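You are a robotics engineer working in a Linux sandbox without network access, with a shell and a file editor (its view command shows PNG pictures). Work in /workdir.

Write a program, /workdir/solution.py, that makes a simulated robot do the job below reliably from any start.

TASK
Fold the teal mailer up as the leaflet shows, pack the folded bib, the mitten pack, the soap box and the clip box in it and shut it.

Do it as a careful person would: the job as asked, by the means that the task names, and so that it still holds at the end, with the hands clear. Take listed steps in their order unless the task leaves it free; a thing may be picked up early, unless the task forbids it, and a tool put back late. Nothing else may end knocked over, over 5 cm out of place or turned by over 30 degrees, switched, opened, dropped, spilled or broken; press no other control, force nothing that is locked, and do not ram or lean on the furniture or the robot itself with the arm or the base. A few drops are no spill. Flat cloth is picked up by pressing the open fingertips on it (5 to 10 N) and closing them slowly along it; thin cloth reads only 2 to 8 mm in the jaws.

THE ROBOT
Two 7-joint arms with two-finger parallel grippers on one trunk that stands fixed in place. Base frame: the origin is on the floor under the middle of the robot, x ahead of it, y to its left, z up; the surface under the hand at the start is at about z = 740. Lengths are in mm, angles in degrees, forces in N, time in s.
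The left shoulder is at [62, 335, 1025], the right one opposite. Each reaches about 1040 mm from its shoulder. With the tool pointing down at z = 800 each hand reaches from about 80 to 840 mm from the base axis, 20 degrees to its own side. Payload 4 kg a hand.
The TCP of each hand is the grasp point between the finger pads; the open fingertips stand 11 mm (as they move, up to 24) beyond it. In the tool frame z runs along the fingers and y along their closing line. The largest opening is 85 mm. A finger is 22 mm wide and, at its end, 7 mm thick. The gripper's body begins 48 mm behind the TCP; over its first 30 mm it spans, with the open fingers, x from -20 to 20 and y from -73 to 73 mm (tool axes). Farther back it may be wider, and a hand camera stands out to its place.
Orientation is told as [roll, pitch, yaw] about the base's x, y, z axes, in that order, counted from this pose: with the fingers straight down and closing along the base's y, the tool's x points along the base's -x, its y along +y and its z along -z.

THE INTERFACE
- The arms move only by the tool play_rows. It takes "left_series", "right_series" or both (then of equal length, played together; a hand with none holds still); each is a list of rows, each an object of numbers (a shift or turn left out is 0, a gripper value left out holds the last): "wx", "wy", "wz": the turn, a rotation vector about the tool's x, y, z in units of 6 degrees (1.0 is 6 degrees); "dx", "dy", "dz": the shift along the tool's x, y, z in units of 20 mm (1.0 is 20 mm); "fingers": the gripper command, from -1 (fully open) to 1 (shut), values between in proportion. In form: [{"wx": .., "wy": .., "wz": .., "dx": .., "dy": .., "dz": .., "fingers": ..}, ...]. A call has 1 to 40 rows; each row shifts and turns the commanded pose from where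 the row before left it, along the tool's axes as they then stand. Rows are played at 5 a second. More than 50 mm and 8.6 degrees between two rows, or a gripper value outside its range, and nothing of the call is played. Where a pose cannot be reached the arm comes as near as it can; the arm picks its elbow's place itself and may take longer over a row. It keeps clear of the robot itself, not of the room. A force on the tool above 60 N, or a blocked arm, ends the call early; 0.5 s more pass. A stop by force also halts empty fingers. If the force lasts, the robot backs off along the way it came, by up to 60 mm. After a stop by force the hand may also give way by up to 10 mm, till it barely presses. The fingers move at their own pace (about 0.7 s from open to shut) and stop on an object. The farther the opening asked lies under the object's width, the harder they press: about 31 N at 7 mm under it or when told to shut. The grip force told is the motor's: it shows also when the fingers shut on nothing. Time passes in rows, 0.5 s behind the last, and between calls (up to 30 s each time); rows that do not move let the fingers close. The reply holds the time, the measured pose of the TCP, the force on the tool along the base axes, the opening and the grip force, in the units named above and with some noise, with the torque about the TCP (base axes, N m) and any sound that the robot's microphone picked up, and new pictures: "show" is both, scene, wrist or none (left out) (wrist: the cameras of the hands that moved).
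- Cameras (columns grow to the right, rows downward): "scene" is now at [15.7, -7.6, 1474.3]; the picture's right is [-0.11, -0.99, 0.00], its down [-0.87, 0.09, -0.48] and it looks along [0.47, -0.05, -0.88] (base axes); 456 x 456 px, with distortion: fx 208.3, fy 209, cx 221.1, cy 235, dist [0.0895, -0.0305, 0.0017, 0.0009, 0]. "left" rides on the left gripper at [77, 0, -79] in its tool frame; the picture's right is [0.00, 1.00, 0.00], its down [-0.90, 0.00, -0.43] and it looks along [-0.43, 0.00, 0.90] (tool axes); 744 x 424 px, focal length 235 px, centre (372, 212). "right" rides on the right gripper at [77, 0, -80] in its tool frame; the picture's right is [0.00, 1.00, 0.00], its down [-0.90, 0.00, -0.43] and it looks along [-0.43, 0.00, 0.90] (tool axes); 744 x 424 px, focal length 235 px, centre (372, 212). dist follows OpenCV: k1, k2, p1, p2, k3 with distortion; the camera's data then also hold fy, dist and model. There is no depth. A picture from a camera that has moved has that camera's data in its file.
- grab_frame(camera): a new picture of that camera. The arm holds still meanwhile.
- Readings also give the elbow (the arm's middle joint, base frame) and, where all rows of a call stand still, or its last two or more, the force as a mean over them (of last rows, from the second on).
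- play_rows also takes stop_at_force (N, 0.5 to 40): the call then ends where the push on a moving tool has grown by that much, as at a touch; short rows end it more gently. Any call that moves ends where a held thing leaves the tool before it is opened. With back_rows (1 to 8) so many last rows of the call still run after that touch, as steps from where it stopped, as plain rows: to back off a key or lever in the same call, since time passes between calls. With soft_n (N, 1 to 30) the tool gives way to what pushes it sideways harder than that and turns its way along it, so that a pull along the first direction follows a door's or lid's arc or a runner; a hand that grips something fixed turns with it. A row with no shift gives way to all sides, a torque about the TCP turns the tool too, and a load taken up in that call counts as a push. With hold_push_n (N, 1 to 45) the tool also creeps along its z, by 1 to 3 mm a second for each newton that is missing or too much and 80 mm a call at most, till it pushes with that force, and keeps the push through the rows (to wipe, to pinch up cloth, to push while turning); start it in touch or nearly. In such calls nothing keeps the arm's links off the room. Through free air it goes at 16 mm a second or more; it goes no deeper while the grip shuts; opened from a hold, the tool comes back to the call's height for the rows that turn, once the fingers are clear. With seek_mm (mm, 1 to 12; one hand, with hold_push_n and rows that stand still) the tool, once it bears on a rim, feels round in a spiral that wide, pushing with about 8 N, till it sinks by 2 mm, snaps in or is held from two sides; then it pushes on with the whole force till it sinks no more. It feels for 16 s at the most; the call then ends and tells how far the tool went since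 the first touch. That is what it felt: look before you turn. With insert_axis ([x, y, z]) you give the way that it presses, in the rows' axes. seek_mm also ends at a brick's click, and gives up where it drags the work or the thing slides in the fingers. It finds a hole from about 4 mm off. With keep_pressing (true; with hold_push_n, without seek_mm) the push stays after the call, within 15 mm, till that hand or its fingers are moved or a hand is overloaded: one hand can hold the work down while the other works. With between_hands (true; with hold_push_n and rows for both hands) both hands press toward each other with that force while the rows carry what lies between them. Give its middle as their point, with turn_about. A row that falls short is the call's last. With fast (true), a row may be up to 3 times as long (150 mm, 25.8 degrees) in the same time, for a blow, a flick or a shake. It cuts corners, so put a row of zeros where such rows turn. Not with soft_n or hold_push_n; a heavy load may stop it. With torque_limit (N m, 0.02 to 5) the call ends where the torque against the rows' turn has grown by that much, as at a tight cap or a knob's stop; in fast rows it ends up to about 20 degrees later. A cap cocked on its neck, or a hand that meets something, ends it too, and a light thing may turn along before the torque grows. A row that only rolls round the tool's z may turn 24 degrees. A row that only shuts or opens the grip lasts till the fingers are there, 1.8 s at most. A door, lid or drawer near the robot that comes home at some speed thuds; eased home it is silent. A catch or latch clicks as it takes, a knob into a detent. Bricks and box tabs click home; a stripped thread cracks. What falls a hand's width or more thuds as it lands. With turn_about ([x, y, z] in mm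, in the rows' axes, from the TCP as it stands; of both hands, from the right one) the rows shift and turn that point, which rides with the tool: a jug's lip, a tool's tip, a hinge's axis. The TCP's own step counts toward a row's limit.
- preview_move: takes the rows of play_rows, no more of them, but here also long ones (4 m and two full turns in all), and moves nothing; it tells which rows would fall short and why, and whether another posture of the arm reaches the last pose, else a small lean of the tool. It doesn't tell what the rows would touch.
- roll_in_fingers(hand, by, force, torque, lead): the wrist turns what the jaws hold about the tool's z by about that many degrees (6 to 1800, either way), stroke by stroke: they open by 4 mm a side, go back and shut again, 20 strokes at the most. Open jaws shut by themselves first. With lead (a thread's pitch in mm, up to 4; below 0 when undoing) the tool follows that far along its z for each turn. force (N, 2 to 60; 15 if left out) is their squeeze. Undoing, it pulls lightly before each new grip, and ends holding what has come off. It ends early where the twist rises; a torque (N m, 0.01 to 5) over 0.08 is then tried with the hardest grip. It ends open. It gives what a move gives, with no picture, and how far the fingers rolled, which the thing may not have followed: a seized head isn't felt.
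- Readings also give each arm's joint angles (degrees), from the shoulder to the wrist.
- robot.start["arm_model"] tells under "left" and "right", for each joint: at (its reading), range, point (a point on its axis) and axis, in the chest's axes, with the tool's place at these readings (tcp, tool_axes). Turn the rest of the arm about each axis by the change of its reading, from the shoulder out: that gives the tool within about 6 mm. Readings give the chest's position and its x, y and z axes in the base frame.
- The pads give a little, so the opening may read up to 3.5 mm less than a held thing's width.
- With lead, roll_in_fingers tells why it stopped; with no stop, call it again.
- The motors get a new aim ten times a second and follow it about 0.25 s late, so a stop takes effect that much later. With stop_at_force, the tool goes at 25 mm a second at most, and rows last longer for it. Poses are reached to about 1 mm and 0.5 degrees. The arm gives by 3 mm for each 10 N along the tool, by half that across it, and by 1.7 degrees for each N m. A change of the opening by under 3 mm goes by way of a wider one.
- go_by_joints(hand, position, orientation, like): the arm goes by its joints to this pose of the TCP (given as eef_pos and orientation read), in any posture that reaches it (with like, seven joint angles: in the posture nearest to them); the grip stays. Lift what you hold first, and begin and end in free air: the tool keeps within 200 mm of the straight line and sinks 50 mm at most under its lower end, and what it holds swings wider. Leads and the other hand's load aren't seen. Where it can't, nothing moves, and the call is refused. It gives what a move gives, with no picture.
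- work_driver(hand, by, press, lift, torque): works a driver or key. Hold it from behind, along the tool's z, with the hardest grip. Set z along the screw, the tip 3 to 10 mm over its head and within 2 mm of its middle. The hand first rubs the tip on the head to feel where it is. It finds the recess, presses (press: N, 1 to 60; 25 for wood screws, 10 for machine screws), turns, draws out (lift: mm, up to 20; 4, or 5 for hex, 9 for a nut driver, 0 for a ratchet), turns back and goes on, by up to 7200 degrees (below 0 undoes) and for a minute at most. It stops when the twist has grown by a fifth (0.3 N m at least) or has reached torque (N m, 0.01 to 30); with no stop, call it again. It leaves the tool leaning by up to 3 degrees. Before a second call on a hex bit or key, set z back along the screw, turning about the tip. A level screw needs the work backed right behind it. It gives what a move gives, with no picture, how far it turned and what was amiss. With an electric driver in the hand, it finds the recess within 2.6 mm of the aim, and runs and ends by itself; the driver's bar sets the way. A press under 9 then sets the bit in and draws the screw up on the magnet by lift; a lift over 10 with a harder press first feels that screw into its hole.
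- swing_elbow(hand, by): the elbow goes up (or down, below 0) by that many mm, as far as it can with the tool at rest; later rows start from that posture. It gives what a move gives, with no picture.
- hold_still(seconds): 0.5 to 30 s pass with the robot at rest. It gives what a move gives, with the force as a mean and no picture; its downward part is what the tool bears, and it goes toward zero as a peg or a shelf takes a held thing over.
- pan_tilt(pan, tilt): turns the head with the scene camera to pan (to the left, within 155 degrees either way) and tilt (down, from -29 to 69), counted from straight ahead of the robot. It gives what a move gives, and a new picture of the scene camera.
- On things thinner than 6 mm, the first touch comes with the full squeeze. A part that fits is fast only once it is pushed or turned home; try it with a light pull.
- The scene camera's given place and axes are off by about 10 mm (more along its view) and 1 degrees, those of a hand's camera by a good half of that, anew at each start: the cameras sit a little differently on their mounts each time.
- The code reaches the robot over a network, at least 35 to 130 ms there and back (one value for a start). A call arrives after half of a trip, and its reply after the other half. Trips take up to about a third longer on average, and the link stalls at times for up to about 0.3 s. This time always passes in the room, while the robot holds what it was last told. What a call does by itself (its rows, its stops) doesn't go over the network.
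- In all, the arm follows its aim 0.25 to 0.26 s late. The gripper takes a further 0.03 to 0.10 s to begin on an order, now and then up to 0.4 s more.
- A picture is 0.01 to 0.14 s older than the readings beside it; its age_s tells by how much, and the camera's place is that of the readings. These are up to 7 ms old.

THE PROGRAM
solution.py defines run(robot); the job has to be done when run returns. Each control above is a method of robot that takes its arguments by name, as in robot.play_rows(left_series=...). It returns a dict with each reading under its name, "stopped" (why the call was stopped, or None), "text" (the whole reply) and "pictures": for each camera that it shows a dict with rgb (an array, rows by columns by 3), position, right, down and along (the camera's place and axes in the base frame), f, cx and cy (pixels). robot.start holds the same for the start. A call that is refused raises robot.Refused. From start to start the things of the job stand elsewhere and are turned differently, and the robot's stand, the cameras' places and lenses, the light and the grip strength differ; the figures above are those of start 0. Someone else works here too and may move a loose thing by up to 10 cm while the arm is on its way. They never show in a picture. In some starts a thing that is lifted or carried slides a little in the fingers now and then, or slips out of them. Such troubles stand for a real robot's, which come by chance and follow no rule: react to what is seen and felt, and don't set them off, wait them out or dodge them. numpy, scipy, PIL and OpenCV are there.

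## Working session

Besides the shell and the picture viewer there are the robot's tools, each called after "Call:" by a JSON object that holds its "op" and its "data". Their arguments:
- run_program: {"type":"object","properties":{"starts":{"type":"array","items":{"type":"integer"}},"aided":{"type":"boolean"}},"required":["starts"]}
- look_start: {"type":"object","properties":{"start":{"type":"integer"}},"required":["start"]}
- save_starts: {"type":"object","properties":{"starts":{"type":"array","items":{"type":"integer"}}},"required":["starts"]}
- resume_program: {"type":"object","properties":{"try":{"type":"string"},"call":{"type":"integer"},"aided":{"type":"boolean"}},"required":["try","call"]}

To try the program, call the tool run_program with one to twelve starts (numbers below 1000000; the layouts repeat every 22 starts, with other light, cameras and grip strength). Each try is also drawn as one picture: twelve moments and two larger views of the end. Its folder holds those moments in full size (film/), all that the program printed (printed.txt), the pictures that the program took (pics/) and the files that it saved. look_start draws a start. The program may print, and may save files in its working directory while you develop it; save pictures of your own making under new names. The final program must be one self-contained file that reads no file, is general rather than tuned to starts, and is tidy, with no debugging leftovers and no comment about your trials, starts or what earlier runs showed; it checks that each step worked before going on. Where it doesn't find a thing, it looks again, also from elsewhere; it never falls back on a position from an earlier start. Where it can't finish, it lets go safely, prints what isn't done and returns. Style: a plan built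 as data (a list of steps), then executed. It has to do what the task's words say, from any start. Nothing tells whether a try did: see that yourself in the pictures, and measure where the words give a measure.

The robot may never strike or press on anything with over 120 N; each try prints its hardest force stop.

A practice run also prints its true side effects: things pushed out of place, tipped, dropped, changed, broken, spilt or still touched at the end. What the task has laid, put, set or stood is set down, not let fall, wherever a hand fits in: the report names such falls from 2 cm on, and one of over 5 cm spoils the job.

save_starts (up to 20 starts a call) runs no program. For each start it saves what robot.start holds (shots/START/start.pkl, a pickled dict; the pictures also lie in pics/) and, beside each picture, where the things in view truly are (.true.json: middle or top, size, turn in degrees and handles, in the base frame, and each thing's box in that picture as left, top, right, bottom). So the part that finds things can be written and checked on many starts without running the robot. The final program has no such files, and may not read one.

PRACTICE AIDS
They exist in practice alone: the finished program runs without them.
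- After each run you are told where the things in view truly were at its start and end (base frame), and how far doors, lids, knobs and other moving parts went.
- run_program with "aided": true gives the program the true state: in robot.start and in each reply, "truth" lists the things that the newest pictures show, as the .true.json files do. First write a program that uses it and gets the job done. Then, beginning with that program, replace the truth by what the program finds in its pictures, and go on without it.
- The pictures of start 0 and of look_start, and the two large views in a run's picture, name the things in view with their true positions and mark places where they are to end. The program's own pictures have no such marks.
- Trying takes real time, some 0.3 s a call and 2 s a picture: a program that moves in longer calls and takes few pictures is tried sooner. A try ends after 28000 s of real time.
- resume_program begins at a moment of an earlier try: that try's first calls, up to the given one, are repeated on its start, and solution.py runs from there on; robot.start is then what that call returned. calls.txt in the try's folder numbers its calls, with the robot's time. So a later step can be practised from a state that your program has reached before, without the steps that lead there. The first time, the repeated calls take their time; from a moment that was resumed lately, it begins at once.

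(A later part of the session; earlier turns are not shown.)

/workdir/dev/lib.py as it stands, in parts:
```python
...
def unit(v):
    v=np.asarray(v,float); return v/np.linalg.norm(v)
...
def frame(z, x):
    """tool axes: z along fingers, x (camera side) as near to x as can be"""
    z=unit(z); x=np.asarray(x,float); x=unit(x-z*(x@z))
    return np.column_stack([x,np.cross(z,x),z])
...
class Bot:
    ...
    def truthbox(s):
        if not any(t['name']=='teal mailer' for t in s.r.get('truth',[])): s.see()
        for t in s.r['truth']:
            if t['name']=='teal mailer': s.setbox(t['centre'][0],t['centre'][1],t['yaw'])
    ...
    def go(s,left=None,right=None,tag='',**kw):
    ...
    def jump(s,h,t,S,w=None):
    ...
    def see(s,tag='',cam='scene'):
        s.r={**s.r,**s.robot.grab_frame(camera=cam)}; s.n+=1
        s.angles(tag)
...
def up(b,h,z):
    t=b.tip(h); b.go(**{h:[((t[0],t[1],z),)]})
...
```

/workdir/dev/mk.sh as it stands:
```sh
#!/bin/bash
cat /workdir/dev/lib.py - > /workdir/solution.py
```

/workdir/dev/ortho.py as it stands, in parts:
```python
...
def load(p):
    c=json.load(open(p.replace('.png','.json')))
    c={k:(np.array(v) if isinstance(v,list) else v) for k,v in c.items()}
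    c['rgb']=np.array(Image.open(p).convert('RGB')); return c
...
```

```bash
cd /workdir; ls; cat dev/lib.py; ls runs
```

```text
dev
pics
runs
shots
solution.py
start0
import numpy as np, pickle, re
from scipy.spatial.transform import Rotation as Rot
R0 = np.diag([-1.0, 1.0, -1.0])
HANDS=('left','right')
ARM_MODEL={'left': {'at': [-0.33, 15.91, -32.97, 84.52, 8.66, 82.13, 147.18], 'range': [[-175.0, 175.0], [-126.0, 126.0], [-175.0, 175.0], [2.0, 145.0], [-175.0, 175.0], [-117.0, 117.0], [-175.0, 175.0]], 'point': [[60.0, 330.0, -128.4], [60.0, 335.4, 0.0], [117.6, 342.1, 202.3], [171.9, 337.0, 405.6], [342.1, 219.7, 378.0], [430.2, 162.7, 363.5], [430.1, 162.6, 196.0]], 'axis': [[0.0, 0.0, -1.0], [-0.0057, 1.0, 0.0], [0.2741, 0.0016, 0.9617], [0.5186, 0.8419, -0.1492], [0.8324, -0.537, -0.137], [0.5421, 0.8403, 0.0], [0.0, 0.0001, -1.0]], 'slides': [False, False, False, False, False, False, False], 'tcp': [430.1, 162.6, 54.0], 'tool_axes': [[-1.0, 0.0001, 0.0], [0.0001, 1.0, 0.0001], [0.0, 0.0001, -1.0]]}, 'right': {'at': [-28.29, 29.45, -64.08, 83.18, 26.46, 83.59, 144.27], 'range': [[-175.0, 175.0], [-126.0, 126.0], [-175.0, 175.0], [2.0, 145.0], [-175.0, 175.0], [-117.0, 117.0], [-175.0, 175.0]], 'point': [[60.0, -330.0, -128.4], [57.5, -334.7, 0.0], [145.5, -389.4, 183.2], [233.5, -433.6, 369.2], [398.7, -308.0, 349.1], [484.2, -246.4, 337.5], [484.4, -246.2, 170.0]], 'axis': [[0.0, 0.0, 1.0], [0.474, 0.8805, 0.0], [-0.4329, 0.233, -0.8708], [-0.4825, 0.7561, 0.4422], [-0.8075, -0.5796, 0.11], [-0.5832, 0.8123, -0.0008], [-0.0018, -0.0003, 1.0]], 'slides': [False, False, False, False, False, False, False], 'tcp': [484.6, -246.2, 28.0], 'tool_axes': [[-1.0, 0.0011, -0.0018], [0.0011, 1.0, 0.0003], [0.0018, 0.0003, -1.0]]}}
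def unit(v):
    v=np.asarray(v,float); return v/np.linalg.norm(v)
def tip_len(w):
    return 11+np.sqrt(57.5**2-(37-(85.4-w)/2)**2)-44
def frame(z, x):
    """tool axes: z along fingers, x (camera side) as near to x as can be"""
    z=unit(z); x=np.asarray(x,float); x=unit(x-z*(x@z))
    return np.column_stack([x,np.cross(z,x),z])
def lean(az, tilt, cam):
    """hand body leans toward azimuth az by tilt; camera toward azimuth cam (before leaning)"""
    a=np.radians(az); c=np.radians(cam)
    R=frame([0,0,-1],[np.cos(c),np.sin(c),0])
    return Rot.from_rotvec(np.radians(tilt)*np.array([-np.sin(a),np.cos(a),0])).as_matrix()@R
CH=np.array([0,0,1024.8])
def rodr(a,t):
    K=np.array([[0,-a[2],a[1]],[a[2],0,-a[0]],[-a[1],a[0],0]]); return np.eye(3)+np.sin(t)*K+(1-np.cos(t))*K@K
class Arm:
    def __init__(s,m):
        s.at=np.array(m['at']); s.rng=np.array(m['range']); s.P=np.array(m['point'])+CH
        s.A=np.array(m['axis']); s.A/=np.linalg.norm(s.A,axis=1)[:,None]
        s.tcp=np.array(m['tcp'])+CH; s.R=Rot.from_matrix(np.array(m['tool_axes']).T).as_matrix()
    def fk(s,q):
        R=np.eye(3); t=np.zeros(3); P=[]; A=[]
        for i in range(7):
            P.append(R@s.P[i]+t); A.append(R@s.A[i])
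            Q=rodr(s.A[i],np.radians(q[i]-s.at[i])); t=t+R@(s.P[i]-Q@s.P[i]); R=R@Q
        return R@s.tcp+t,R@s.R,np.array(P),np.array(A)
    def ik(s,p,R,q,it=60,ref=None):
        q=np.array(q,float)
        for _ in range(it):
            x,S,P,A=s.fk(q)
            e=np.r_[(p-x)/300,Rot.from_matrix(R@S.T).as_rotvec()]
            J=np.vstack([np.cross(A,x-P).T/300,A.T])
            Ji=J.T@np.linalg.inv(J@J.T+1e-3*np.eye(6)); d=Ji@e
            if ref is not None: d+=0.1*(np.eye(7)-Ji@J)@np.radians(ref-q)
            d*=min(1,0.3/max(abs(d).max(),1e-9))
            q=np.clip(q+np.degrees(d),s.rng[:,0],s.rng[:,1])
            if ref is None and abs(e).max()<1e-4: break
        x,S,P,A=s.fk(q)
        return q,np.linalg.norm(p-x),np.degrees(np.linalg.norm(Rot.from_matrix(R@S.T).as_rotvec()))
SEED={'left':np.array([10,45,-30,80,20,70,0.]),'right':np.array([10,45,-30,80,20,70,0.])}
def posture(arm,h,p,R):
    best=None
    for j7 in (0,-120,120):
        q=SEED[h].copy(); q[6]=j7
        q,ep,ea=arm.ik(p,R,q)
        c=ep+ea*5+max(0,abs(q[6])-160)+abs(q[2]+30)*0.05
        if best is None or c<best[0]: best=(c,q,ep,ea)
    return best[1:]
class Bot:
    def __init__(s, robot):
        s.robot=robot; s.r=robot.start
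        s.cmd={h:s.meas(h) for h in HANDS}
        s.w={h:(s.r[h+'_width'] if s.r[h+'_width']>2 else 0) for h in HANDS}
        s.O=np.array([0,0,740.]); s.B=np.eye(3); s.n=0; s.log=True; s.joints=False
        s.arm={h:Arm(ARM_MODEL[h]) for h in HANDS}
    def meas(s,h):
        r=s.r
        return np.array(r[h+'_eef_pos'], float), Rot.from_euler('xyz', r[h+'_orientation'], degrees=True).as_matrix() @ R0
    def setbox(s,x,y,yaw):
        s.O=np.array([x,y,740.]); s.B=Rot.from_euler('z',yaw,degrees=True).as_matrix()
    def truthbox(s):
        if not any(t['name']=='teal mailer' for t in s.r.get('truth',[])): s.see()
        for t in s.r['truth']:
            if t['name']=='teal mailer': s.setbox(t['centre'][0],t['centre'][1],t['yaw'])
    def tip(s,h):
        p,R=s.meas(h)
        return s.B.T@(p+R[:,2]*tip_len(max(0,s.r[h+'_width']))-s.O)
    def force(s,h): return s.B.T@np.array(s.r[h+'_wrist_force'])
    def rows(s,h,wps):
        """wps: (tip in box frame, R in box frame or None, width or None, speed mm/row)"""
        p,R=s.cmd[h]; w=s.w[h]; out=[]
        for wp in wps:
            wp=list(wp)+[None]*(4-len(wp))
            t,S,w2,sp=wp
            S=R if S is None else s.B@S
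            w2=w if w2 is None else w2
            sp=sp or 30
            t0=p+R[:,2]*tip_len(w)
            t1=t0 if t is None else s.O+s.B@np.array(t,float)
            rv=Rot.from_matrix(R.T@S).as_rotvec()
            n=int(max(1,np.ceil(np.linalg.norm(t1-t0)/sp-1e-6),np.ceil(np.degrees(np.linalg.norm(rv))/8), np.ceil(abs(w2-w)/25)))
            Ra=R; wa=w
            for i in range(1,n+1):
                Ri=Ra@Rot.from_rotvec(rv*i/n).as_matrix(); wi=wa+(w2-wa)*i/n
                pi=t0+(t1-t0)*i/n-Ri[:,2]*tip_len(wi)
                out.append((pi,Ri,wi)); p,R,w=pi,Ri,wi
        return out
    def go(s,left=None,right=None,tag='',**kw):
        ser={h:s.rows(h,w) for h,w in (('left',left),('right',right)) if w}
        n=max(len(v) for v in ser.values())
        for h in ser: ser[h]+= [ser[h][-1]]*(n-len(ser[h]))
        show=kw.pop('show','none')
        for k in range(0,n,40):
            args={}
            for h in ser:
                p,R=s.cmd[h]; rows=[]
                for (q,S,w) in ser[h][k:k+40]:
                    d=R.T@(q-p)/20; a=np.degrees(Rot.from_matrix(R.T@S).as_rotvec())/6
                    row=dict(dx=d[0],dy=d[1],dz=d[2],wx=a[0],wy=a[1],wz=a[2])
                    if w!=s.w[h]: row['fingers']=float(np.clip(1-2*w/85,-1,1))
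                    rows.append(row); p,R=q,S; s.w[h]=w
                s.cmd[h]=(p,R); args[h+'_series']=rows
            s.r=s.robot.play_rows(**args,show=(show if k+40>=n else 'none'),**kw); s.n+=1
            if s.r['stopped']:
                for h in ser:
                    s.cmd[h]=s.meas(h)
                    if s.w[h]==0 and s.r[h+'_width']>1: s.w[h]=s.r[h+'_width']
                break
        for h in ser:
            p,R=s.meas(h); q,S=s.cmd[h]
            e=s.B.T@(p-q); ea=np.degrees(np.linalg.norm(Rot.from_matrix(R.T@S).as_rotvec()))
            if s.log: print(f"{s.n} {tag} {h[0]} tip{np.round(s.tip(h),1)} e{np.round(e,1)} {ea:.1f} F{np.round(s.force(h),1)} w{s.r[h+'_width']}"+(f" oF{np.round(s.force(HANDS[h=='left']),1)}" if len(ser)==1 else ''), f"j{np.round(s.r[h+'_joint angles']).astype(int)}" if s.joints else '', s.extra())
            if np.linalg.norm(e)>12 or ea>4 or 'hold_push_n' in kw or 'soft_n' in kw: s.cmd[h]=(p,R)
        return s.r
    def jump(s,h,t,S,w=None):
        if w is not None and w!=s.w[h]:
            lg=s.log; s.log=False; s.go(**{h:[(None,None,w)]}); s.log=lg
        R=s.B@S; p=s.O+s.B@np.array(t,float)-R[:,2]*tip_len(s.w[h])
        q,ep,ea=posture(s.arm[h],h,p,R)
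        o=Rot.from_matrix(R@R0).as_euler('xyz',degrees=True)
        s.r=s.robot.go_by_joints(hand=h,position=[float(v) for v in p],orientation=[float(v) for v in o],like=[float(v) for v in q]); s.n+=1
        s.cmd[h]=s.meas(h)
        if s.log or ep>1: print(s.n,'jump',h,np.round(s.tip(h),1),np.round(q),round(ep,1),np.round(s.r[h+'_joint angles']),s.extra())
    def extra(s):
        return ' | '.join(l for l in s.r['text'].split('\n') if not re.match(r'(stopped in row \d+ \(\w+ hand\): the force on the tool changed|left_|right_|time_s|chest|head|left joints|right joints)',l))[:200]
    def see(s,tag='',cam='scene'):
        s.r={**s.r,**s.robot.grab_frame(camera=cam)}; s.n+=1
        s.angles(tag)
    def angles(s,tag=''):
        ab=lambda n:''.join(w[0] for w in n.split()[2:]).upper()
        T=s.r.get('truth',[])
        m=[t for t in T if t['name']=='teal mailer']
        print('   ',s.n,tag,('%d,%d,%d y%d t%d'%(*m[0]['centre'],m[0]['yaw'],m[0]['tilt'])) if m else '',' '.join(f"{ab(t['name'])}={t['now']:.0f}" for t in sorted(T,key=lambda t:t['name']) if 'now' in t and abs(t['now'])>0.6))
np.set_printoptions(suppress=True)
def ang(b,name):
    for t in b.r.get('truth',[]):
        if t['name']=='teal mailer '+name: return t['now']
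def mf(b,h):
    return b.B.T@np.array(b.r.get(h+'_mean force',b.r[h+'_wrist_force']))
def hold(b,h,u,v,n=25,z=14):
    b.go(**{h:[((u,v,z),)]})
    b.go(**{h:[((u,v,-10),None,None,2)]},stop_at_force=6)
    ax=b.cmd[h][1].T@np.array([0,0,-1.])
    b.go(**{h:[(None,)]*6},hold_push_n=n,keep_pressing=True,insert_axis=[float(a) for a in ax])
def up(b,h,z):
    t=b.tip(h); b.go(**{h:[((t[0],t[1],z),)]})
def front_path(u,R,a0,a1,r=46,step=6,half=11):
    """tip waypoints pushing the front wall from a0 to a1"""
    z=R[:,2]; al=np.arctan2(z[1],-z[2]); out=[]
    n=np.array([0,np.cos(al),np.sin(al)])
    cs=[sx*11*R[:,0]+sy*7.5*R[:,1] for sx in(-1,1) for sy in(-1,1)]
    for a in np.linspace(a0,a1,int(abs(a1-a0)/step)+2):
        A=np.radians(a); e=np.array([0,-np.cos(A),np.sin(A)]); N=np.array([0,np.sin(A),np.cos(A)])
        H=np.array([u,-60.5,1.35])-1.35*N
        if A<np.pi/2-al: p=H+62*e+(62-r)*np.array([0,np.sin(al),-np.cos(al)])-n*max(c@n for c in cs)
        else: p=H+r*e-max(cs,key=lambda c:c@N)*[0,1,1]
        out.append((p,R,None,8))
    return out
003_start0
004_start20
005_start20
006_start20
007_start20
008_start20
009_start20
010_start20
011_start20
012_start20
013_start20
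014_start20
015_start20
016_start20
017_start20
```

```bash
cd /workdir; cat runs/017_start20/printed.txt | cut -c1-260 | head -80; cat runs/017_start20/calls.txt | tail -30 | cut -c1-200; sed -n '/^def run/,$p' solution.py
```

```text
    7 held 504,0,741 y-90 t0 BW=11 FW=1 L=-1
    11 held 70 [ 2.9 -5.2 -1. ] 518,-6,755 y-84 t13 BW=14 FW=27 LOW=3 ROW=2
    13 free 515,-5,741 y-84 t0 BW=11 FW=9 L=-1
    15 held 90 [-0.1  0.1  0. ] 515,-5,741 y-84 t0 BW=11 FW=8 L=-1
    17 free 515,-5,741 y-84 t0 BW=11 FW=8 L=-1
    19 held 90 [ 0.   0.1 -0. ] 515,-5,741 y-84 t0 BW=11 FW=8 L=-1
    21 free 515,-5,741 y-84 t0 BW=11 FW=8 L=-1
    23 held 110 [-0.1  0.1  0. ] 515,-5,741 y-84 t0 BW=11 FW=8 L=-1
    25 free 515,-5,741 y-84 t0 BW=11 FW=8 L=-1
    27 held 110 [-0.   0.1  0.1] 515,-5,741 y-84 t0 BW=11 FW=8 L=-1
    29 free 515,-5,741 y-84 t0 BW=11 FW=8 L=-1
    31 held 130 [-0.1 -0.2  0.1] 515,-5,741 y-84 t0 BW=11 FW=8 L=-1
    33 free 515,-5,741 y-84 t0 BW=11 FW=8 L=-1
    35 held 145 [-0.1  0.1  0.1] 515,-5,741 y-84 t0 BW=11 FW=8 L=-1
    37 free 515,-5,741 y-84 t0 BW=11 FW=8 L=-1
    39 held 160 [ 0.  -0.1  0. ] 515,-5,741 y-84 t0 BW=11 FW=8 L=-1
    41 free 515,-5,741 y-84 t0 BW=11 FW=8 L=-1
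    42 later 515,-5,741 y-84 t0 BW=11 FW=8 L=-1
45 98.0 s grab_frame
46 100.6 s play_rows
47 100.7 s grab_frame
48 103.9 s play_rows
49 119.5 s hold_still
50 119.6 s grab_frame
51 122.2 s play_rows
52 122.3 s grab_frame
53 126.1 s play_rows
54 126.2 s grab_frame
55 129.0 s play_rows
56 129.1 s grab_frame
57 132.5 s play_rows
58 132.6 s grab_frame
59 135.5 s play_rows
60 135.6 s grab_frame
61 139.6 s play_rows
62 139.7 s grab_frame
63 142.7 s play_rows
64 142.8 s grab_frame
65 147.2 s play_rows
66 147.3 s grab_frame
67 150.7 s play_rows
68 150.8 s grab_frame
69 155.4 s play_rows
70 155.5 s grab_frame
71 159.1 s play_rows
72 159.2 s grab_frame
73 184.8 s hold_still
74 184.8 s grab_frame
def run(robot):
    b=Bot(robot); b.truthbox(); b.log=False
    up(b,'left',60)
    b.jump('left',(-40,35,80),lean(170,25,-20),0)
    hold(b,'left',-40,35,25)
    b.see('held'); b.truthbox()
    R=lean(-80,35,10)
    b.go(right=[((50,-150,40),R)])
    b.go(right=[((50,-150,-20),)]+front_path(50,R,-3,0))
    a0=0
    for a,wait in ((70,0),(90,0),(90,15),(110,0),(110,0),(130,0),(145,0),(160,0)):
        b.go(right=front_path(50,R,a0,a)+[(None,)]*3); F=mf(b,'right')
        if wait: robot.hold_still(seconds=wait)
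        b.see(f'held {a} {np.round(F,1)}')
        a0=a*0.6-12
        b.go(right=front_path(50,R,a,a0)); b.see(tag='free'); b.truthbox()
    robot.hold_still(seconds=25); b.see(tag='later')
```

View /workdir/start0/pics/000_scene.png

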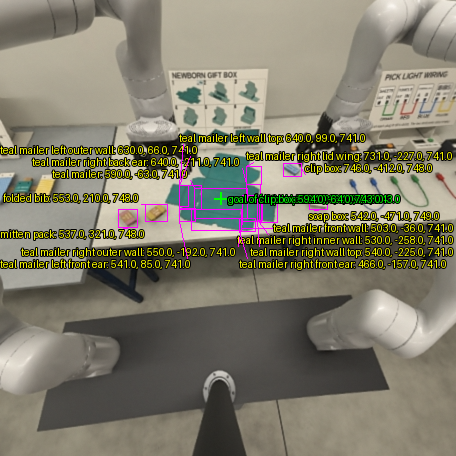

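View /workdir/start0/pics/000_left.png

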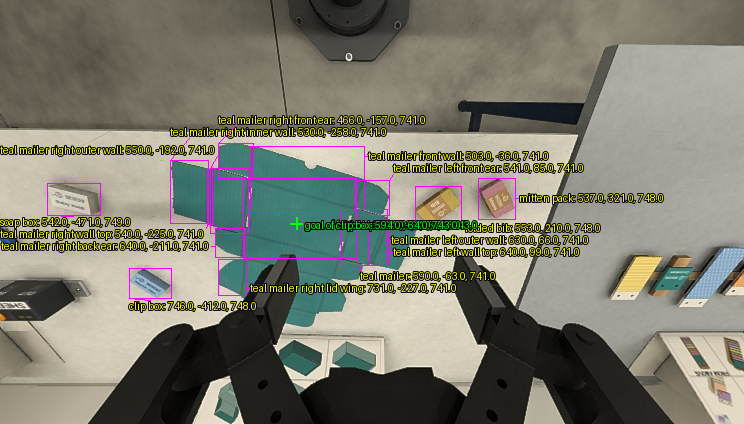

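```bash
cd /workdir; ls runs/017_start20 runs/017_start20/film runs/003_start0 runs/003_start0/pics pics dev; cat shots/20/pics/*scene*.true.json | python3 -c "
import json,sys
d=json.load(sys.stdin)
for t in (d if isinstance(d,list) else d.values()): print(t)
" | cut -c1-330
```

```text
dev:
kin.py
lib.py
mk.sh
ortho.py

pics:
a.png
b.png
scenes.png

runs/003_start0:
calls.txt
film
film.png
pics
printed.txt
solution.py

runs/003_start0/pics:
000_left.json
000_left.png
000_right.json
000_right.png
000_scene.json
000_scene.png
002_right.json
002_right.png
003_right.json
003_right.png
005_right.json
005_right.png
006_right.json
006_right.png
007_right.json
007_right.png
010_right.json
010_right.png
011_right.json
011_right.png
012_right.json
012_right.png
014_right.json
014_right.png

runs/017_start20:
calls.txt
film
film.png
pics
printed.txt
solution.py

runs/017_start20/film:
00_62s.png
01_79s.png
02_92s.png
03_98s.png
04_120s.png
05_122s.png
06_129s.png
07_136s.png
08_143s.png
09_155s.png
10_185s.png
11_185s.png
0.0
[{'name': 'teal mailer', 'centre': [562.0, -1.0, 741.0], 'size': [206.0, 121.0, 3.0], 'yaw': -89.0, 'tilt': 0, 'foot_top_z': [740.0, 743.0], 'box': [199, 228, 246, 252]}, {'name': 'folded bib', 'centre': [711.0, 230.0, 748.0], 'size': [76.0, 44.0, 17.0], 'yaw': -142.0, 'tilt': 0, 'foot_top_z': [740.0, 757.0], 'box': [168, 208, 1
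```

```bash
cd /workdir; python3 -c "
from PIL import Image
import glob
fs=sorted(glob.glob('runs/003_start0/pics/0*_right.png'))
print(fs)
ims=[Image.open(f).rotate(180) for f in fs[1:7]]
W=Image.new('RGB',(744*2,424*3))
for i,im in enumerate(ims): W.paste(im,((i%2)*744,(i//2)*424))
W.save('pics/a.png')
"
```

```text
['runs/003_start0/pics/000_right.png', 'runs/003_start0/pics/002_right.png', 'runs/003_start0/pics/003_right.png', 'runs/003_start0/pics/005_right.png', 'runs/003_start0/pics/006_right.png', 'runs/003_start0/pics/007_right.png', 'runs/003_start0/pics/010_right.png', 'runs/003_start0/pics/011_right.png', 'runs/003_start0/pics/012_right.png', 'runs/003_start0/pics/014_right.png']
```

View /workdir/pics/a.png

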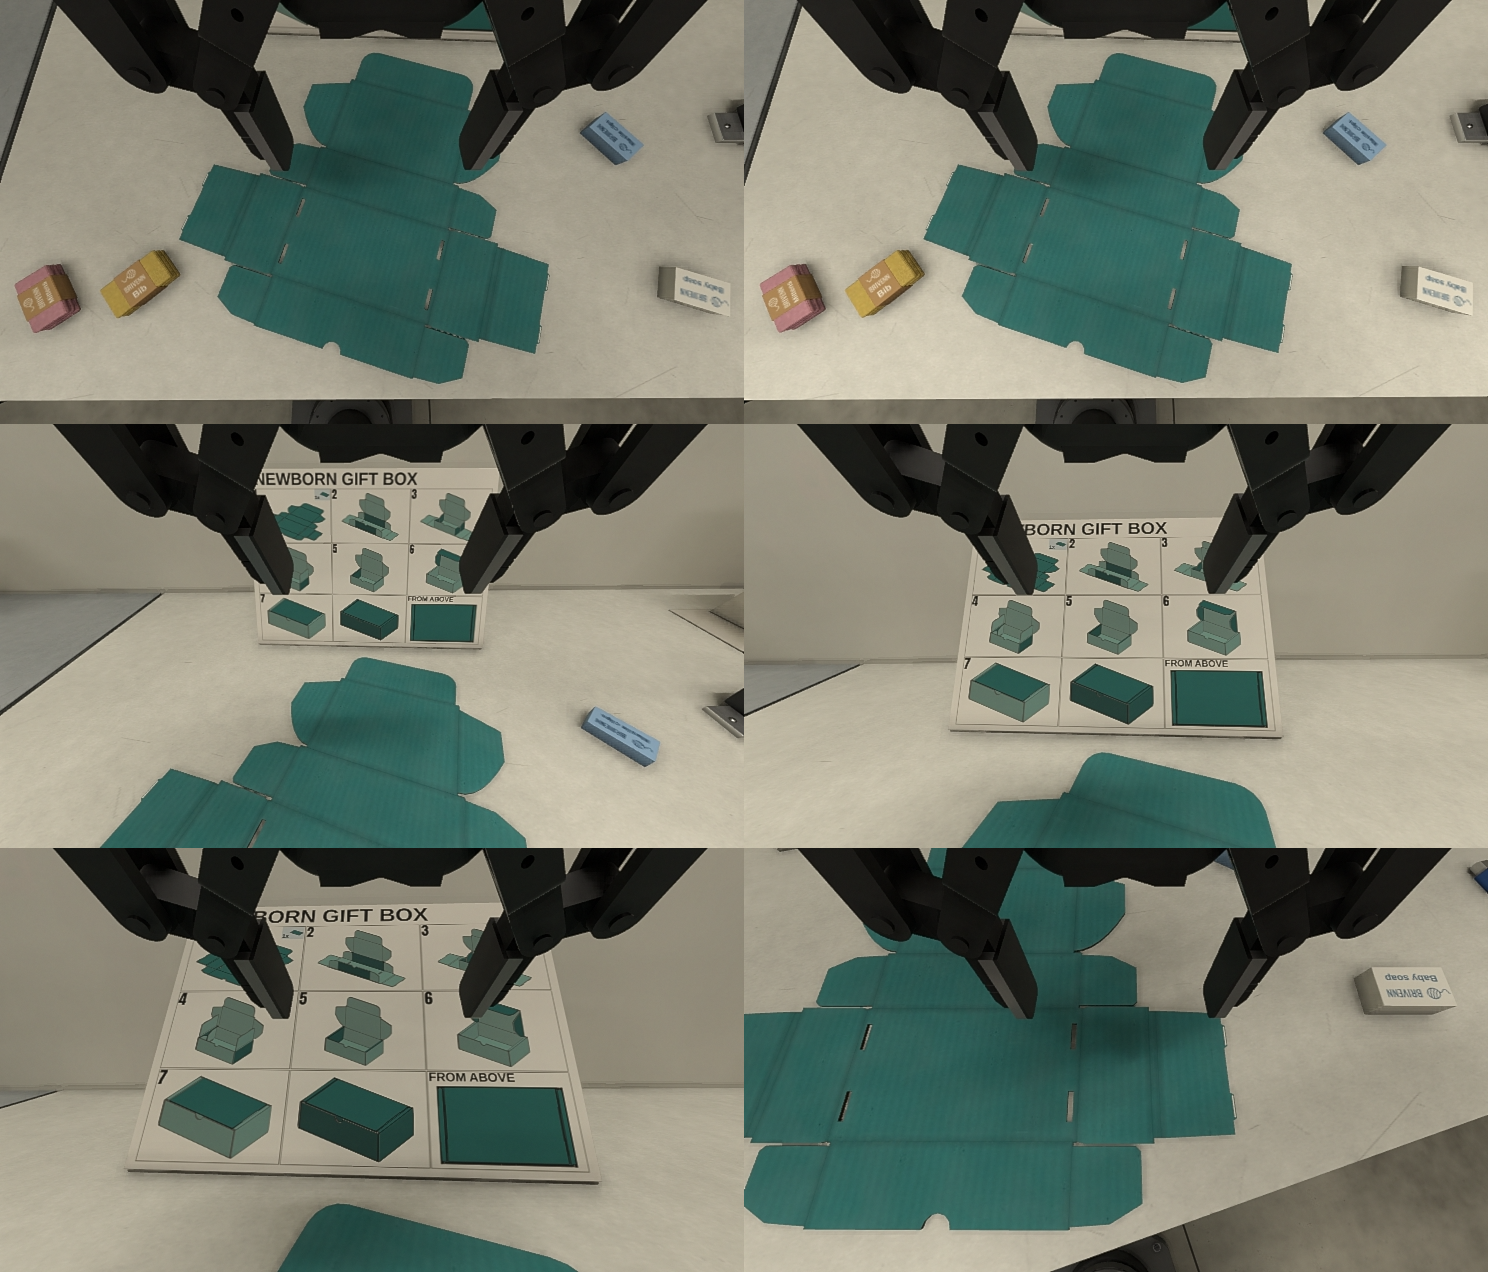

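```bash
cd /workdir; cat >> dev/lib.py <<'EOF'
def rotm(axis,deg): return Rot.from_rotvec(unit(axis)*np.radians(deg)).as_matrix()
def arc(H,axis,t0,R0_,a0,a1,step=6,w=None):
    """waypoints of a tool pose (given at angle 0) turned about a hinge"""
    H=np.array(H,float); out=[]
    for a in np.linspace(a0,a1,int(abs(a1-a0)/step)+2)[1:]:
        Q=rotm(axis,a); out.append((H+Q@(np.array(t0,float)-H),Q@R0_,w,20))
    return out
EOF
dev/mk.sh <<'EOF'
def run(robot):
    b=Bot(robot); b.truthbox(); b.joints=True
    up(b,'left',120)
    b.go(left=[((-200,0,250),)])
    be=np.radians(35)
    z=np.array([-np.sin(be),np.cos(be),0]); R=frame(z,[-1,0,0])
    t0=np.array([35,-100,1.35]); H=(0,-60.5,1.35); ax=(-1,0,0)
    b.go(right=[((60,-170,100),)])
    b.jump('right',t0-z*60+[0,0,40],R,25)
    b.go(right=[(t0-z*50,R)]); b.go(right=[(t0,R,None,10)],show='wrist')
    b.go(right=[(None,None,0),(None,),(None,)]); b.see('grip')
    b.joints=False
    a0=0
    def at(a): return arc(H,ax,t0,R,a-1,a)[-1]
    for a,wait in ((60,0),(90,0),(90,20),(110,0),(110,0),(130,0),(145,0)):
        b.go(right=arc(H,ax,t0,R,a0,a)+[(None,)]*3); print('T',b.r['right_torque'])
        if wait: robot.hold_still(seconds=wait)
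        b.see(f'held {a}')
        a0=a*0.7-10
        b.log=False
        b.go(right=arc(H,ax,t0,R,a,a0)); print('T',b.r['right_torque'],b.r['right_wrist_force']); b.see('back')
        b.go(right=[(None,None,30),(None,)]); b.see('free')
        b.go(right=[(None,None,0),(None,),(None,)]); b.log=True
    b.go(right=[(None,None,40),(None,)]);robot.hold_still(seconds=25); b.see(tag='later')
EOF
```

```text
(no output)
```

Call:
{"op": "resume_program", "data": {"try": "015_start20", "call": 30, "aided": true}}

```text
start 20: the program crashed; ended at 70 s after 5 calls; force stops 0; side effects: none; picture: runs/018_start20/film.png
truly, at the start (base frame, mm): teal mailer middle [562.0, -1.0, 741.0], turned -89.0 degrees; folded bib middle [711.0, 230.0, 748.0], turned -142.0 degrees; teal mailer inside top [566.0, -1.0, 743.0], turned -89.0 degrees; mitten pack middle [543.0, 352.0, 748.0], turned -77.0 degrees; soap box middle [512.0, -411.0, 749.0], turned 149.0 degrees; clip box middle [699.0, -221.0, 748.0], turned 49.0 degrees; teal mailer right inner wall middle [567.0, -205.0, 741.0], turned to 0.0 degrees (shut 90.0, open 0.0); teal mailer right wall top middle [566.0, -171.0, 741.0], turned to 0.0 degrees (shut 90.0, open 0.0); teal mailer right front ear middle [474.0, -130.0, 741.0], turned to -0.0 degrees (shut 90.0, open 0.0); teal mailer right outer wall middle [565.0, -136.0, 741.0], turned to -0.0 degrees (shut 90.0, open 0.0); teal mailer left front ear middle [468.0, 124.0, 741.0], turned to -0.0 degrees (shut 90.0, open 0.0); teal mailer left wall top middle [557.0, 169.0, 741.0], turned to 0.0 degrees (shut 90.0, open 0.0); teal mailer left outer wall middle [558.0, 134.0, 741.0], turned to -0.0 degrees (shut 90.0, open 0.0);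 teal mailer left inner wall middle [556.0, 203.0, 741.0], turned to 0.0 degrees (shut 90.0, open 0.0); teal mailer right back ear middle [656.0, -125.0, 741.0], turned to 0.0 degrees (shut 90.0, open 0.0); teal mailer front wall middle [470.0, -3.0, 741.0], turned to 0.0 degrees (shut 90.0, open 0.0)
truly, at the end (base frame, mm): teal mailer middle [503.0, 0.0, 743.0], turned -90.0 degrees; folded bib middle [711.0, 230.0, 748.0], turned -142.0 degrees; teal mailer inside top [507.0, 0.0, 745.0], turned -90.0 degrees; mitten pack middle [543.0, 352.0, 748.0], turned -77.0 degrees; soap box middle [512.0, -411.0, 749.0], turned 149.0 degrees; clip box middle [699.0, -221.0, 748.0], turned 49.0 degrees; teal mailer front wall middle [412.0, 0.0, 747.0], turned to 1.0 degrees (shut 90.0, open 0.0); teal mailer right front ear middle [413.0, -127.0, 746.0], turned to 0.0 degrees (shut 90.0, open 0.0); teal mailer right outer wall middle [504.0, -135.0, 743.0], turned to 0.4 degrees (shut 90.0, open 0.0); teal mailer left front ear middle [412.0, 127.0, 746.0], turned to -0.0 degrees (shut 90.0, open 0.0); teal mailer right wall top middle [504.0, -170.0, 744.0], turned to 0.0 degrees (shut 90.0, open 0.0); teal mailer left inner wall middle [502.0, 204.0, 744.0], turned to -0.0 degrees (shut 90.0, open 0.0); teal mailer right inner wall middle [504.0, -204.0, 744.0], turned to -0.0 degrees (shut 90.0, open 0.0); teal mailer left wall top middle [503.0, 170.0, 744.0], turned to -0.0 degrees (shut 90.0, open 0.0); teal mailer left outer wall middle [503.0, 135.0, 743.0], turned to 0.4 degrees (shut 90.0, open 0.0); teal mailer left back ear middle [593.0, 127.0, 746.0], turned to 0.1 degrees (shut 90.0, open 0.0)
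truly, parts that move: teal mailer right inner wall turns from 90 (shut) to 0 (open) degrees: 0 at the start, 0 to 0 on the way, -0 at the end; teal mailer right wall top turns from 90 (shut) to 0 (open) degrees: 0 at the start, 0 to 0 on the way, 0 at the end; teal mailer right front ear turns from 90 (shut) to 0 (open) degrees: -0 at the start, -0 to -0 on the way, 0 at the end; teal mailer right outer wall turns from 90 (shut) to 0 (open) degrees: -0 at the start, -0 to 0.6 on the way, 0.4 at the end; teal mailer left front ear turns from 90 (shut) to 0 (open) degrees: -0 at the start, -0 to -0 on the way, -0 at the end; teal mailer left wall top turns from 90 (shut) to 0 (open) degrees: 0 at the start, 0 to 0 on the way, -0 at the end; teal mailer left outer wall turns from 90 (shut) to 0 (open) degrees: -0 at the start, -0 to 0.6 on the way, 0.4 at the end; teal mailer left inner wall turns from 90 (shut) to 0 (open) degrees: 0 at the start, 0 to 0 on the way, -0 at the end
1  l tip[-7.7 -7.8 13.9] e[0. 0. 0.] 0.0 F[1.7 1.1 2.1] w82.2 oF[0.1 0.2 0. ] j[ 31  50 -10  85  12  46 -46] stopped in row 2 (left hand): the held thing left the tool; the commanded pose is now the measured one
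2  l tip[-202.8   -0.7  246.6] e[-2.8 -0.6 -2.7] 0.2 F[-0.4 -0.2 -0.5] w80.2 oF[-0.  -0.2 -0.2] j[  7  24 -13  86   6  71 -22] 
3  r tip[  60.3 -170.1   99.6] e[ 0.4 -0.1 -0.4] 0.2 F[ 0.2  0.7 -0.2] w0.0 oF[ 0.6 -0.1  0.7] j[  50   24  -22  133   74   38 -136] 
Traceback (most recent call last):
  File "solution.py", line 180, in run
    b.jump('right',t0-z*60+[0,0,40],R,25)
    ~~~~~~^^^^^^^^^^^^^^^^^^^^^^^^^^^^^^^
  File "solution.py", line 127, in jump
    s.r=s.robot.go_by_joints(hand=h,position=[float(v) for v in p],orientation=[float(v) for v in o],like=[float(v) for v in q]); s.n+=1
        ~~~~~~~~~~~~~~~~~~~~^^^^^^^^^^^^^^^^^^^^^^^^^^^^^^^^^^^^^^^^^^^^^^^^^^^^^^^^^^^^^^^^^^^^^^^^^^^^^^^^^^^^^^^^^^^^^^^^^^^^
Refused: it found no way there; nothing moved
```

```bash
cd /workdir; python3 - <<'EOF'
import re
s=open('solution.py').read()
s=s.replace("be=np.radians(35)","be=np.radians(56)").replace("t0=np.array([35,-100,1.35])","t0=np.array([30,-103,1.35])").replace("up(b,'left',120)","up(b,'left',40); up(b,'left',120); b.truthbox()")
s=s.replace("b.jump('right',t0-z*60+[0,0,40],R,25)","b.jump('right',t0+[0,-50,30],R,25)").replace("b.go(right=[(t0-z*50,R)])","b.go(right=[(t0+[0,-45,0],R)])")
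open('solution.py','w').write(s)
EOF
```

```text
(no output)
```

Call:
{"op": "resume_program", "data": {"try": "015_start20", "call": 30, "aided": true}}

```text
start 20: the program crashed; ended at 71 s after 6 calls; force stops 0; side effects: none; picture: runs/019_start20/film.png
truly, at the start (base frame, mm): teal mailer middle [562.0, -1.0, 741.0], turned -89.0 degrees; folded bib middle [711.0, 230.0, 748.0], turned -142.0 degrees; teal mailer inside top [566.0, -1.0, 743.0], turned -89.0 degrees; mitten pack middle [543.0, 352.0, 748.0], turned -77.0 degrees; soap box middle [512.0, -411.0, 749.0], turned 149.0 degrees; clip box middle [699.0, -221.0, 748.0], turned 49.0 degrees; teal mailer right inner wall middle [567.0, -205.0, 741.0], turned to 0.0 degrees (shut 90.0, open 0.0); teal mailer right wall top middle [566.0, -171.0, 741.0], turned to 0.0 degrees (shut 90.0, open 0.0); teal mailer right front ear middle [474.0, -130.0, 741.0], turned to -0.0 degrees (shut 90.0, open 0.0); teal mailer right outer wall middle [565.0, -136.0, 741.0], turned to -0.0 degrees (shut 90.0, open 0.0); teal mailer left front ear middle [468.0, 124.0, 741.0], turned to -0.0 degrees (shut 90.0, open 0.0); teal mailer left wall top middle [557.0, 169.0, 741.0], turned to 0.0 degrees (shut 90.0, open 0.0); teal mailer left outer wall middle [558.0, 134.0, 741.0], turned to -0.0 degrees (shut 90.0, open 0.0); teal mailer left inner wall middle [556.0, 203.0, 741.0], turned to 0.0 degrees (shut 90.0, open 0.0); teal mailer right back ear middle [656.0, -125.0, 741.0], turned to 0.0 degrees (shut 90.0, open 0.0); teal mailer front wall middle [470.0, -3.0, 741.0], turned to 0.0 degrees (shut 90.0, open 0.0)
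truly, at the end (base frame, mm): teal mailer middle [505.0, 0.0, 753.0], turned -90.0 degrees; folded bib middle [711.0, 230.0, 748.0], turned -142.0 degrees; teal mailer inside top [509.0, 0.0, 753.0], turned -90.0 degrees; mitten pack middle [543.0, 352.0, 748.0], turned -77.0 degrees; soap box middle [512.0, -411.0, 749.0], turned 149.0 degrees; clip box middle [699.0, -221.0, 748.0], turned 49.0 degrees; teal mailer front wall middle [415.0, -1.0, 770.0], turned to 1.1 degrees (shut 90.0, open 0.0); teal mailer right front ear middle [417.0, -128.0, 770.0], turned to 0.0 degrees (shut 90.0, open 0.0); teal mailer right outer wall middle [506.0, -135.0, 753.0], turned to 0.5 degrees (shut 90.0, open 0.0); teal mailer left front ear middle [415.0, 126.0, 770.0], turned to 0.0 degrees (shut 90.0, open 0.0); teal mailer right wall top middle [506.0, -170.0, 753.0], turned to 0.0 degrees (shut 90.0, open 0.0); teal mailer left inner wall middle [503.0, 204.0, 753.0], turned to -0.0 degrees (shut 90.0, open 0.0); teal mailer left wall top middle [503.0, 170.0, 753.0], turned to -0.0 degrees (shut 90.0, open 0.0); teal mailer left outer wall middle [504.0, 135.0, 753.0], turned to 0.4 degrees (shut 90.0, open 0.0); teal mailer right inner wall middle [506.0, -204.0, 753.0], turned to 0.0 degrees (shut 90.0, open 0.0); teal mailer left back ear middle [593.0, 127.0, 742.0], turned to 0.1 degrees (shut 90.0, open 0.0)
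truly, parts that move: teal mailer right inner wall turns from 90 (shut) to 0 (open) degrees: 0 at the start, 0 to 0 on the way, 0 at the end; teal mailer right wall top turns from 90 (shut) to 0 (open) degrees: 0 at the start, 0 to 0 on the way, 0 at the end; teal mailer right front ear turns from 90 (shut) to 0 (open) degrees: -0 at the start, -0 to -0 on the way, 0 at the end; teal mailer right outer wall turns from 90 (shut) to 0 (open) degrees: -0 at the start, -0 to 0.6 on the way, 0.5 at the end; teal mailer left front ear turns from 90 (shut) to 0 (open) degrees: -0 at the start, -0 to -0 on the way, 0 at the end; teal mailer left wall top turns from 90 (shut) to 0 (open) degrees: 0 at the start, 0 to 0 on the way, -0 at the end; teal mailer left outer wall turns from 90 (shut) to 0 (open) degrees: -0 at the start, -0 to 0.6 on the way, 0.4 at the end; teal mailer left inner wall turns from 90 (shut) to 0 (open) degrees: 0 at the start, 0 to 0 on the way, -0 at the end
1  l tip[ -9.4 -10.4   6.3] e[0. 0. 0.] 0.0 F[ 0.1 -0.6 -0.2] w82.0 oF[-0.3 -0.3 -0.1] j[ 31  51 -10  86  12  45 -46] stopped in row 2 (left hand): the held thing left the tool; the commanded pose is now the measured one
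2  l tip[ -9.  -10.1 117.5] e[ 0.4  0.3 -1.9] 0.0 F[ 0.2 -0.   0.3] w80.5 oF[0.2 0.5 0. ] j[ 30  41 -12  81   9  59 -44] 
3  l tip[-199.9    1.   248.3] e[ 0.1  1.  -1.1] 0.1 F[ 0.   0.1 -0.6] w80.5 oF[-0.6  0.9 -0.3] j[  8  24 -12  85   5  72 -21] 
4  r tip[  59.6 -170.2  100.9] e[-0.3 -0.2  0.9] 0.3 F[ 0.4 -0.3  0.3] w0.0 oF[ 0.4 -0.8  0.3] j[  51   24  -22  132   73   39 -135] 
Traceback (most recent call last):
  File "solution.py", line 180, in run
    b.jump('right',t0+[0,-50,30],R,25)
    ~~~~~~^^^^^^^^^^^^^^^^^^^^^^^^^^^^
  File "solution.py", line 127, in jump
    s.r=s.robot.go_by_joints(hand=h,position=[float(v) for v in p],orientation=[float(v) for v in o],like=[float(v) for v in q]); s.n+=1
        ~~~~~~~~~~~~~~~~~~~~^^^^^^^^^^^^^^^^^^^^^^^^^^^^^^^^^^^^^^^^^^^^^^^^^^^^^^^^^^^^^^^^^^^^^^^^^^^^^^^^^^^^^^^^^^^^^^^^^^^^
Refused: it found no way there; nothing moved
```

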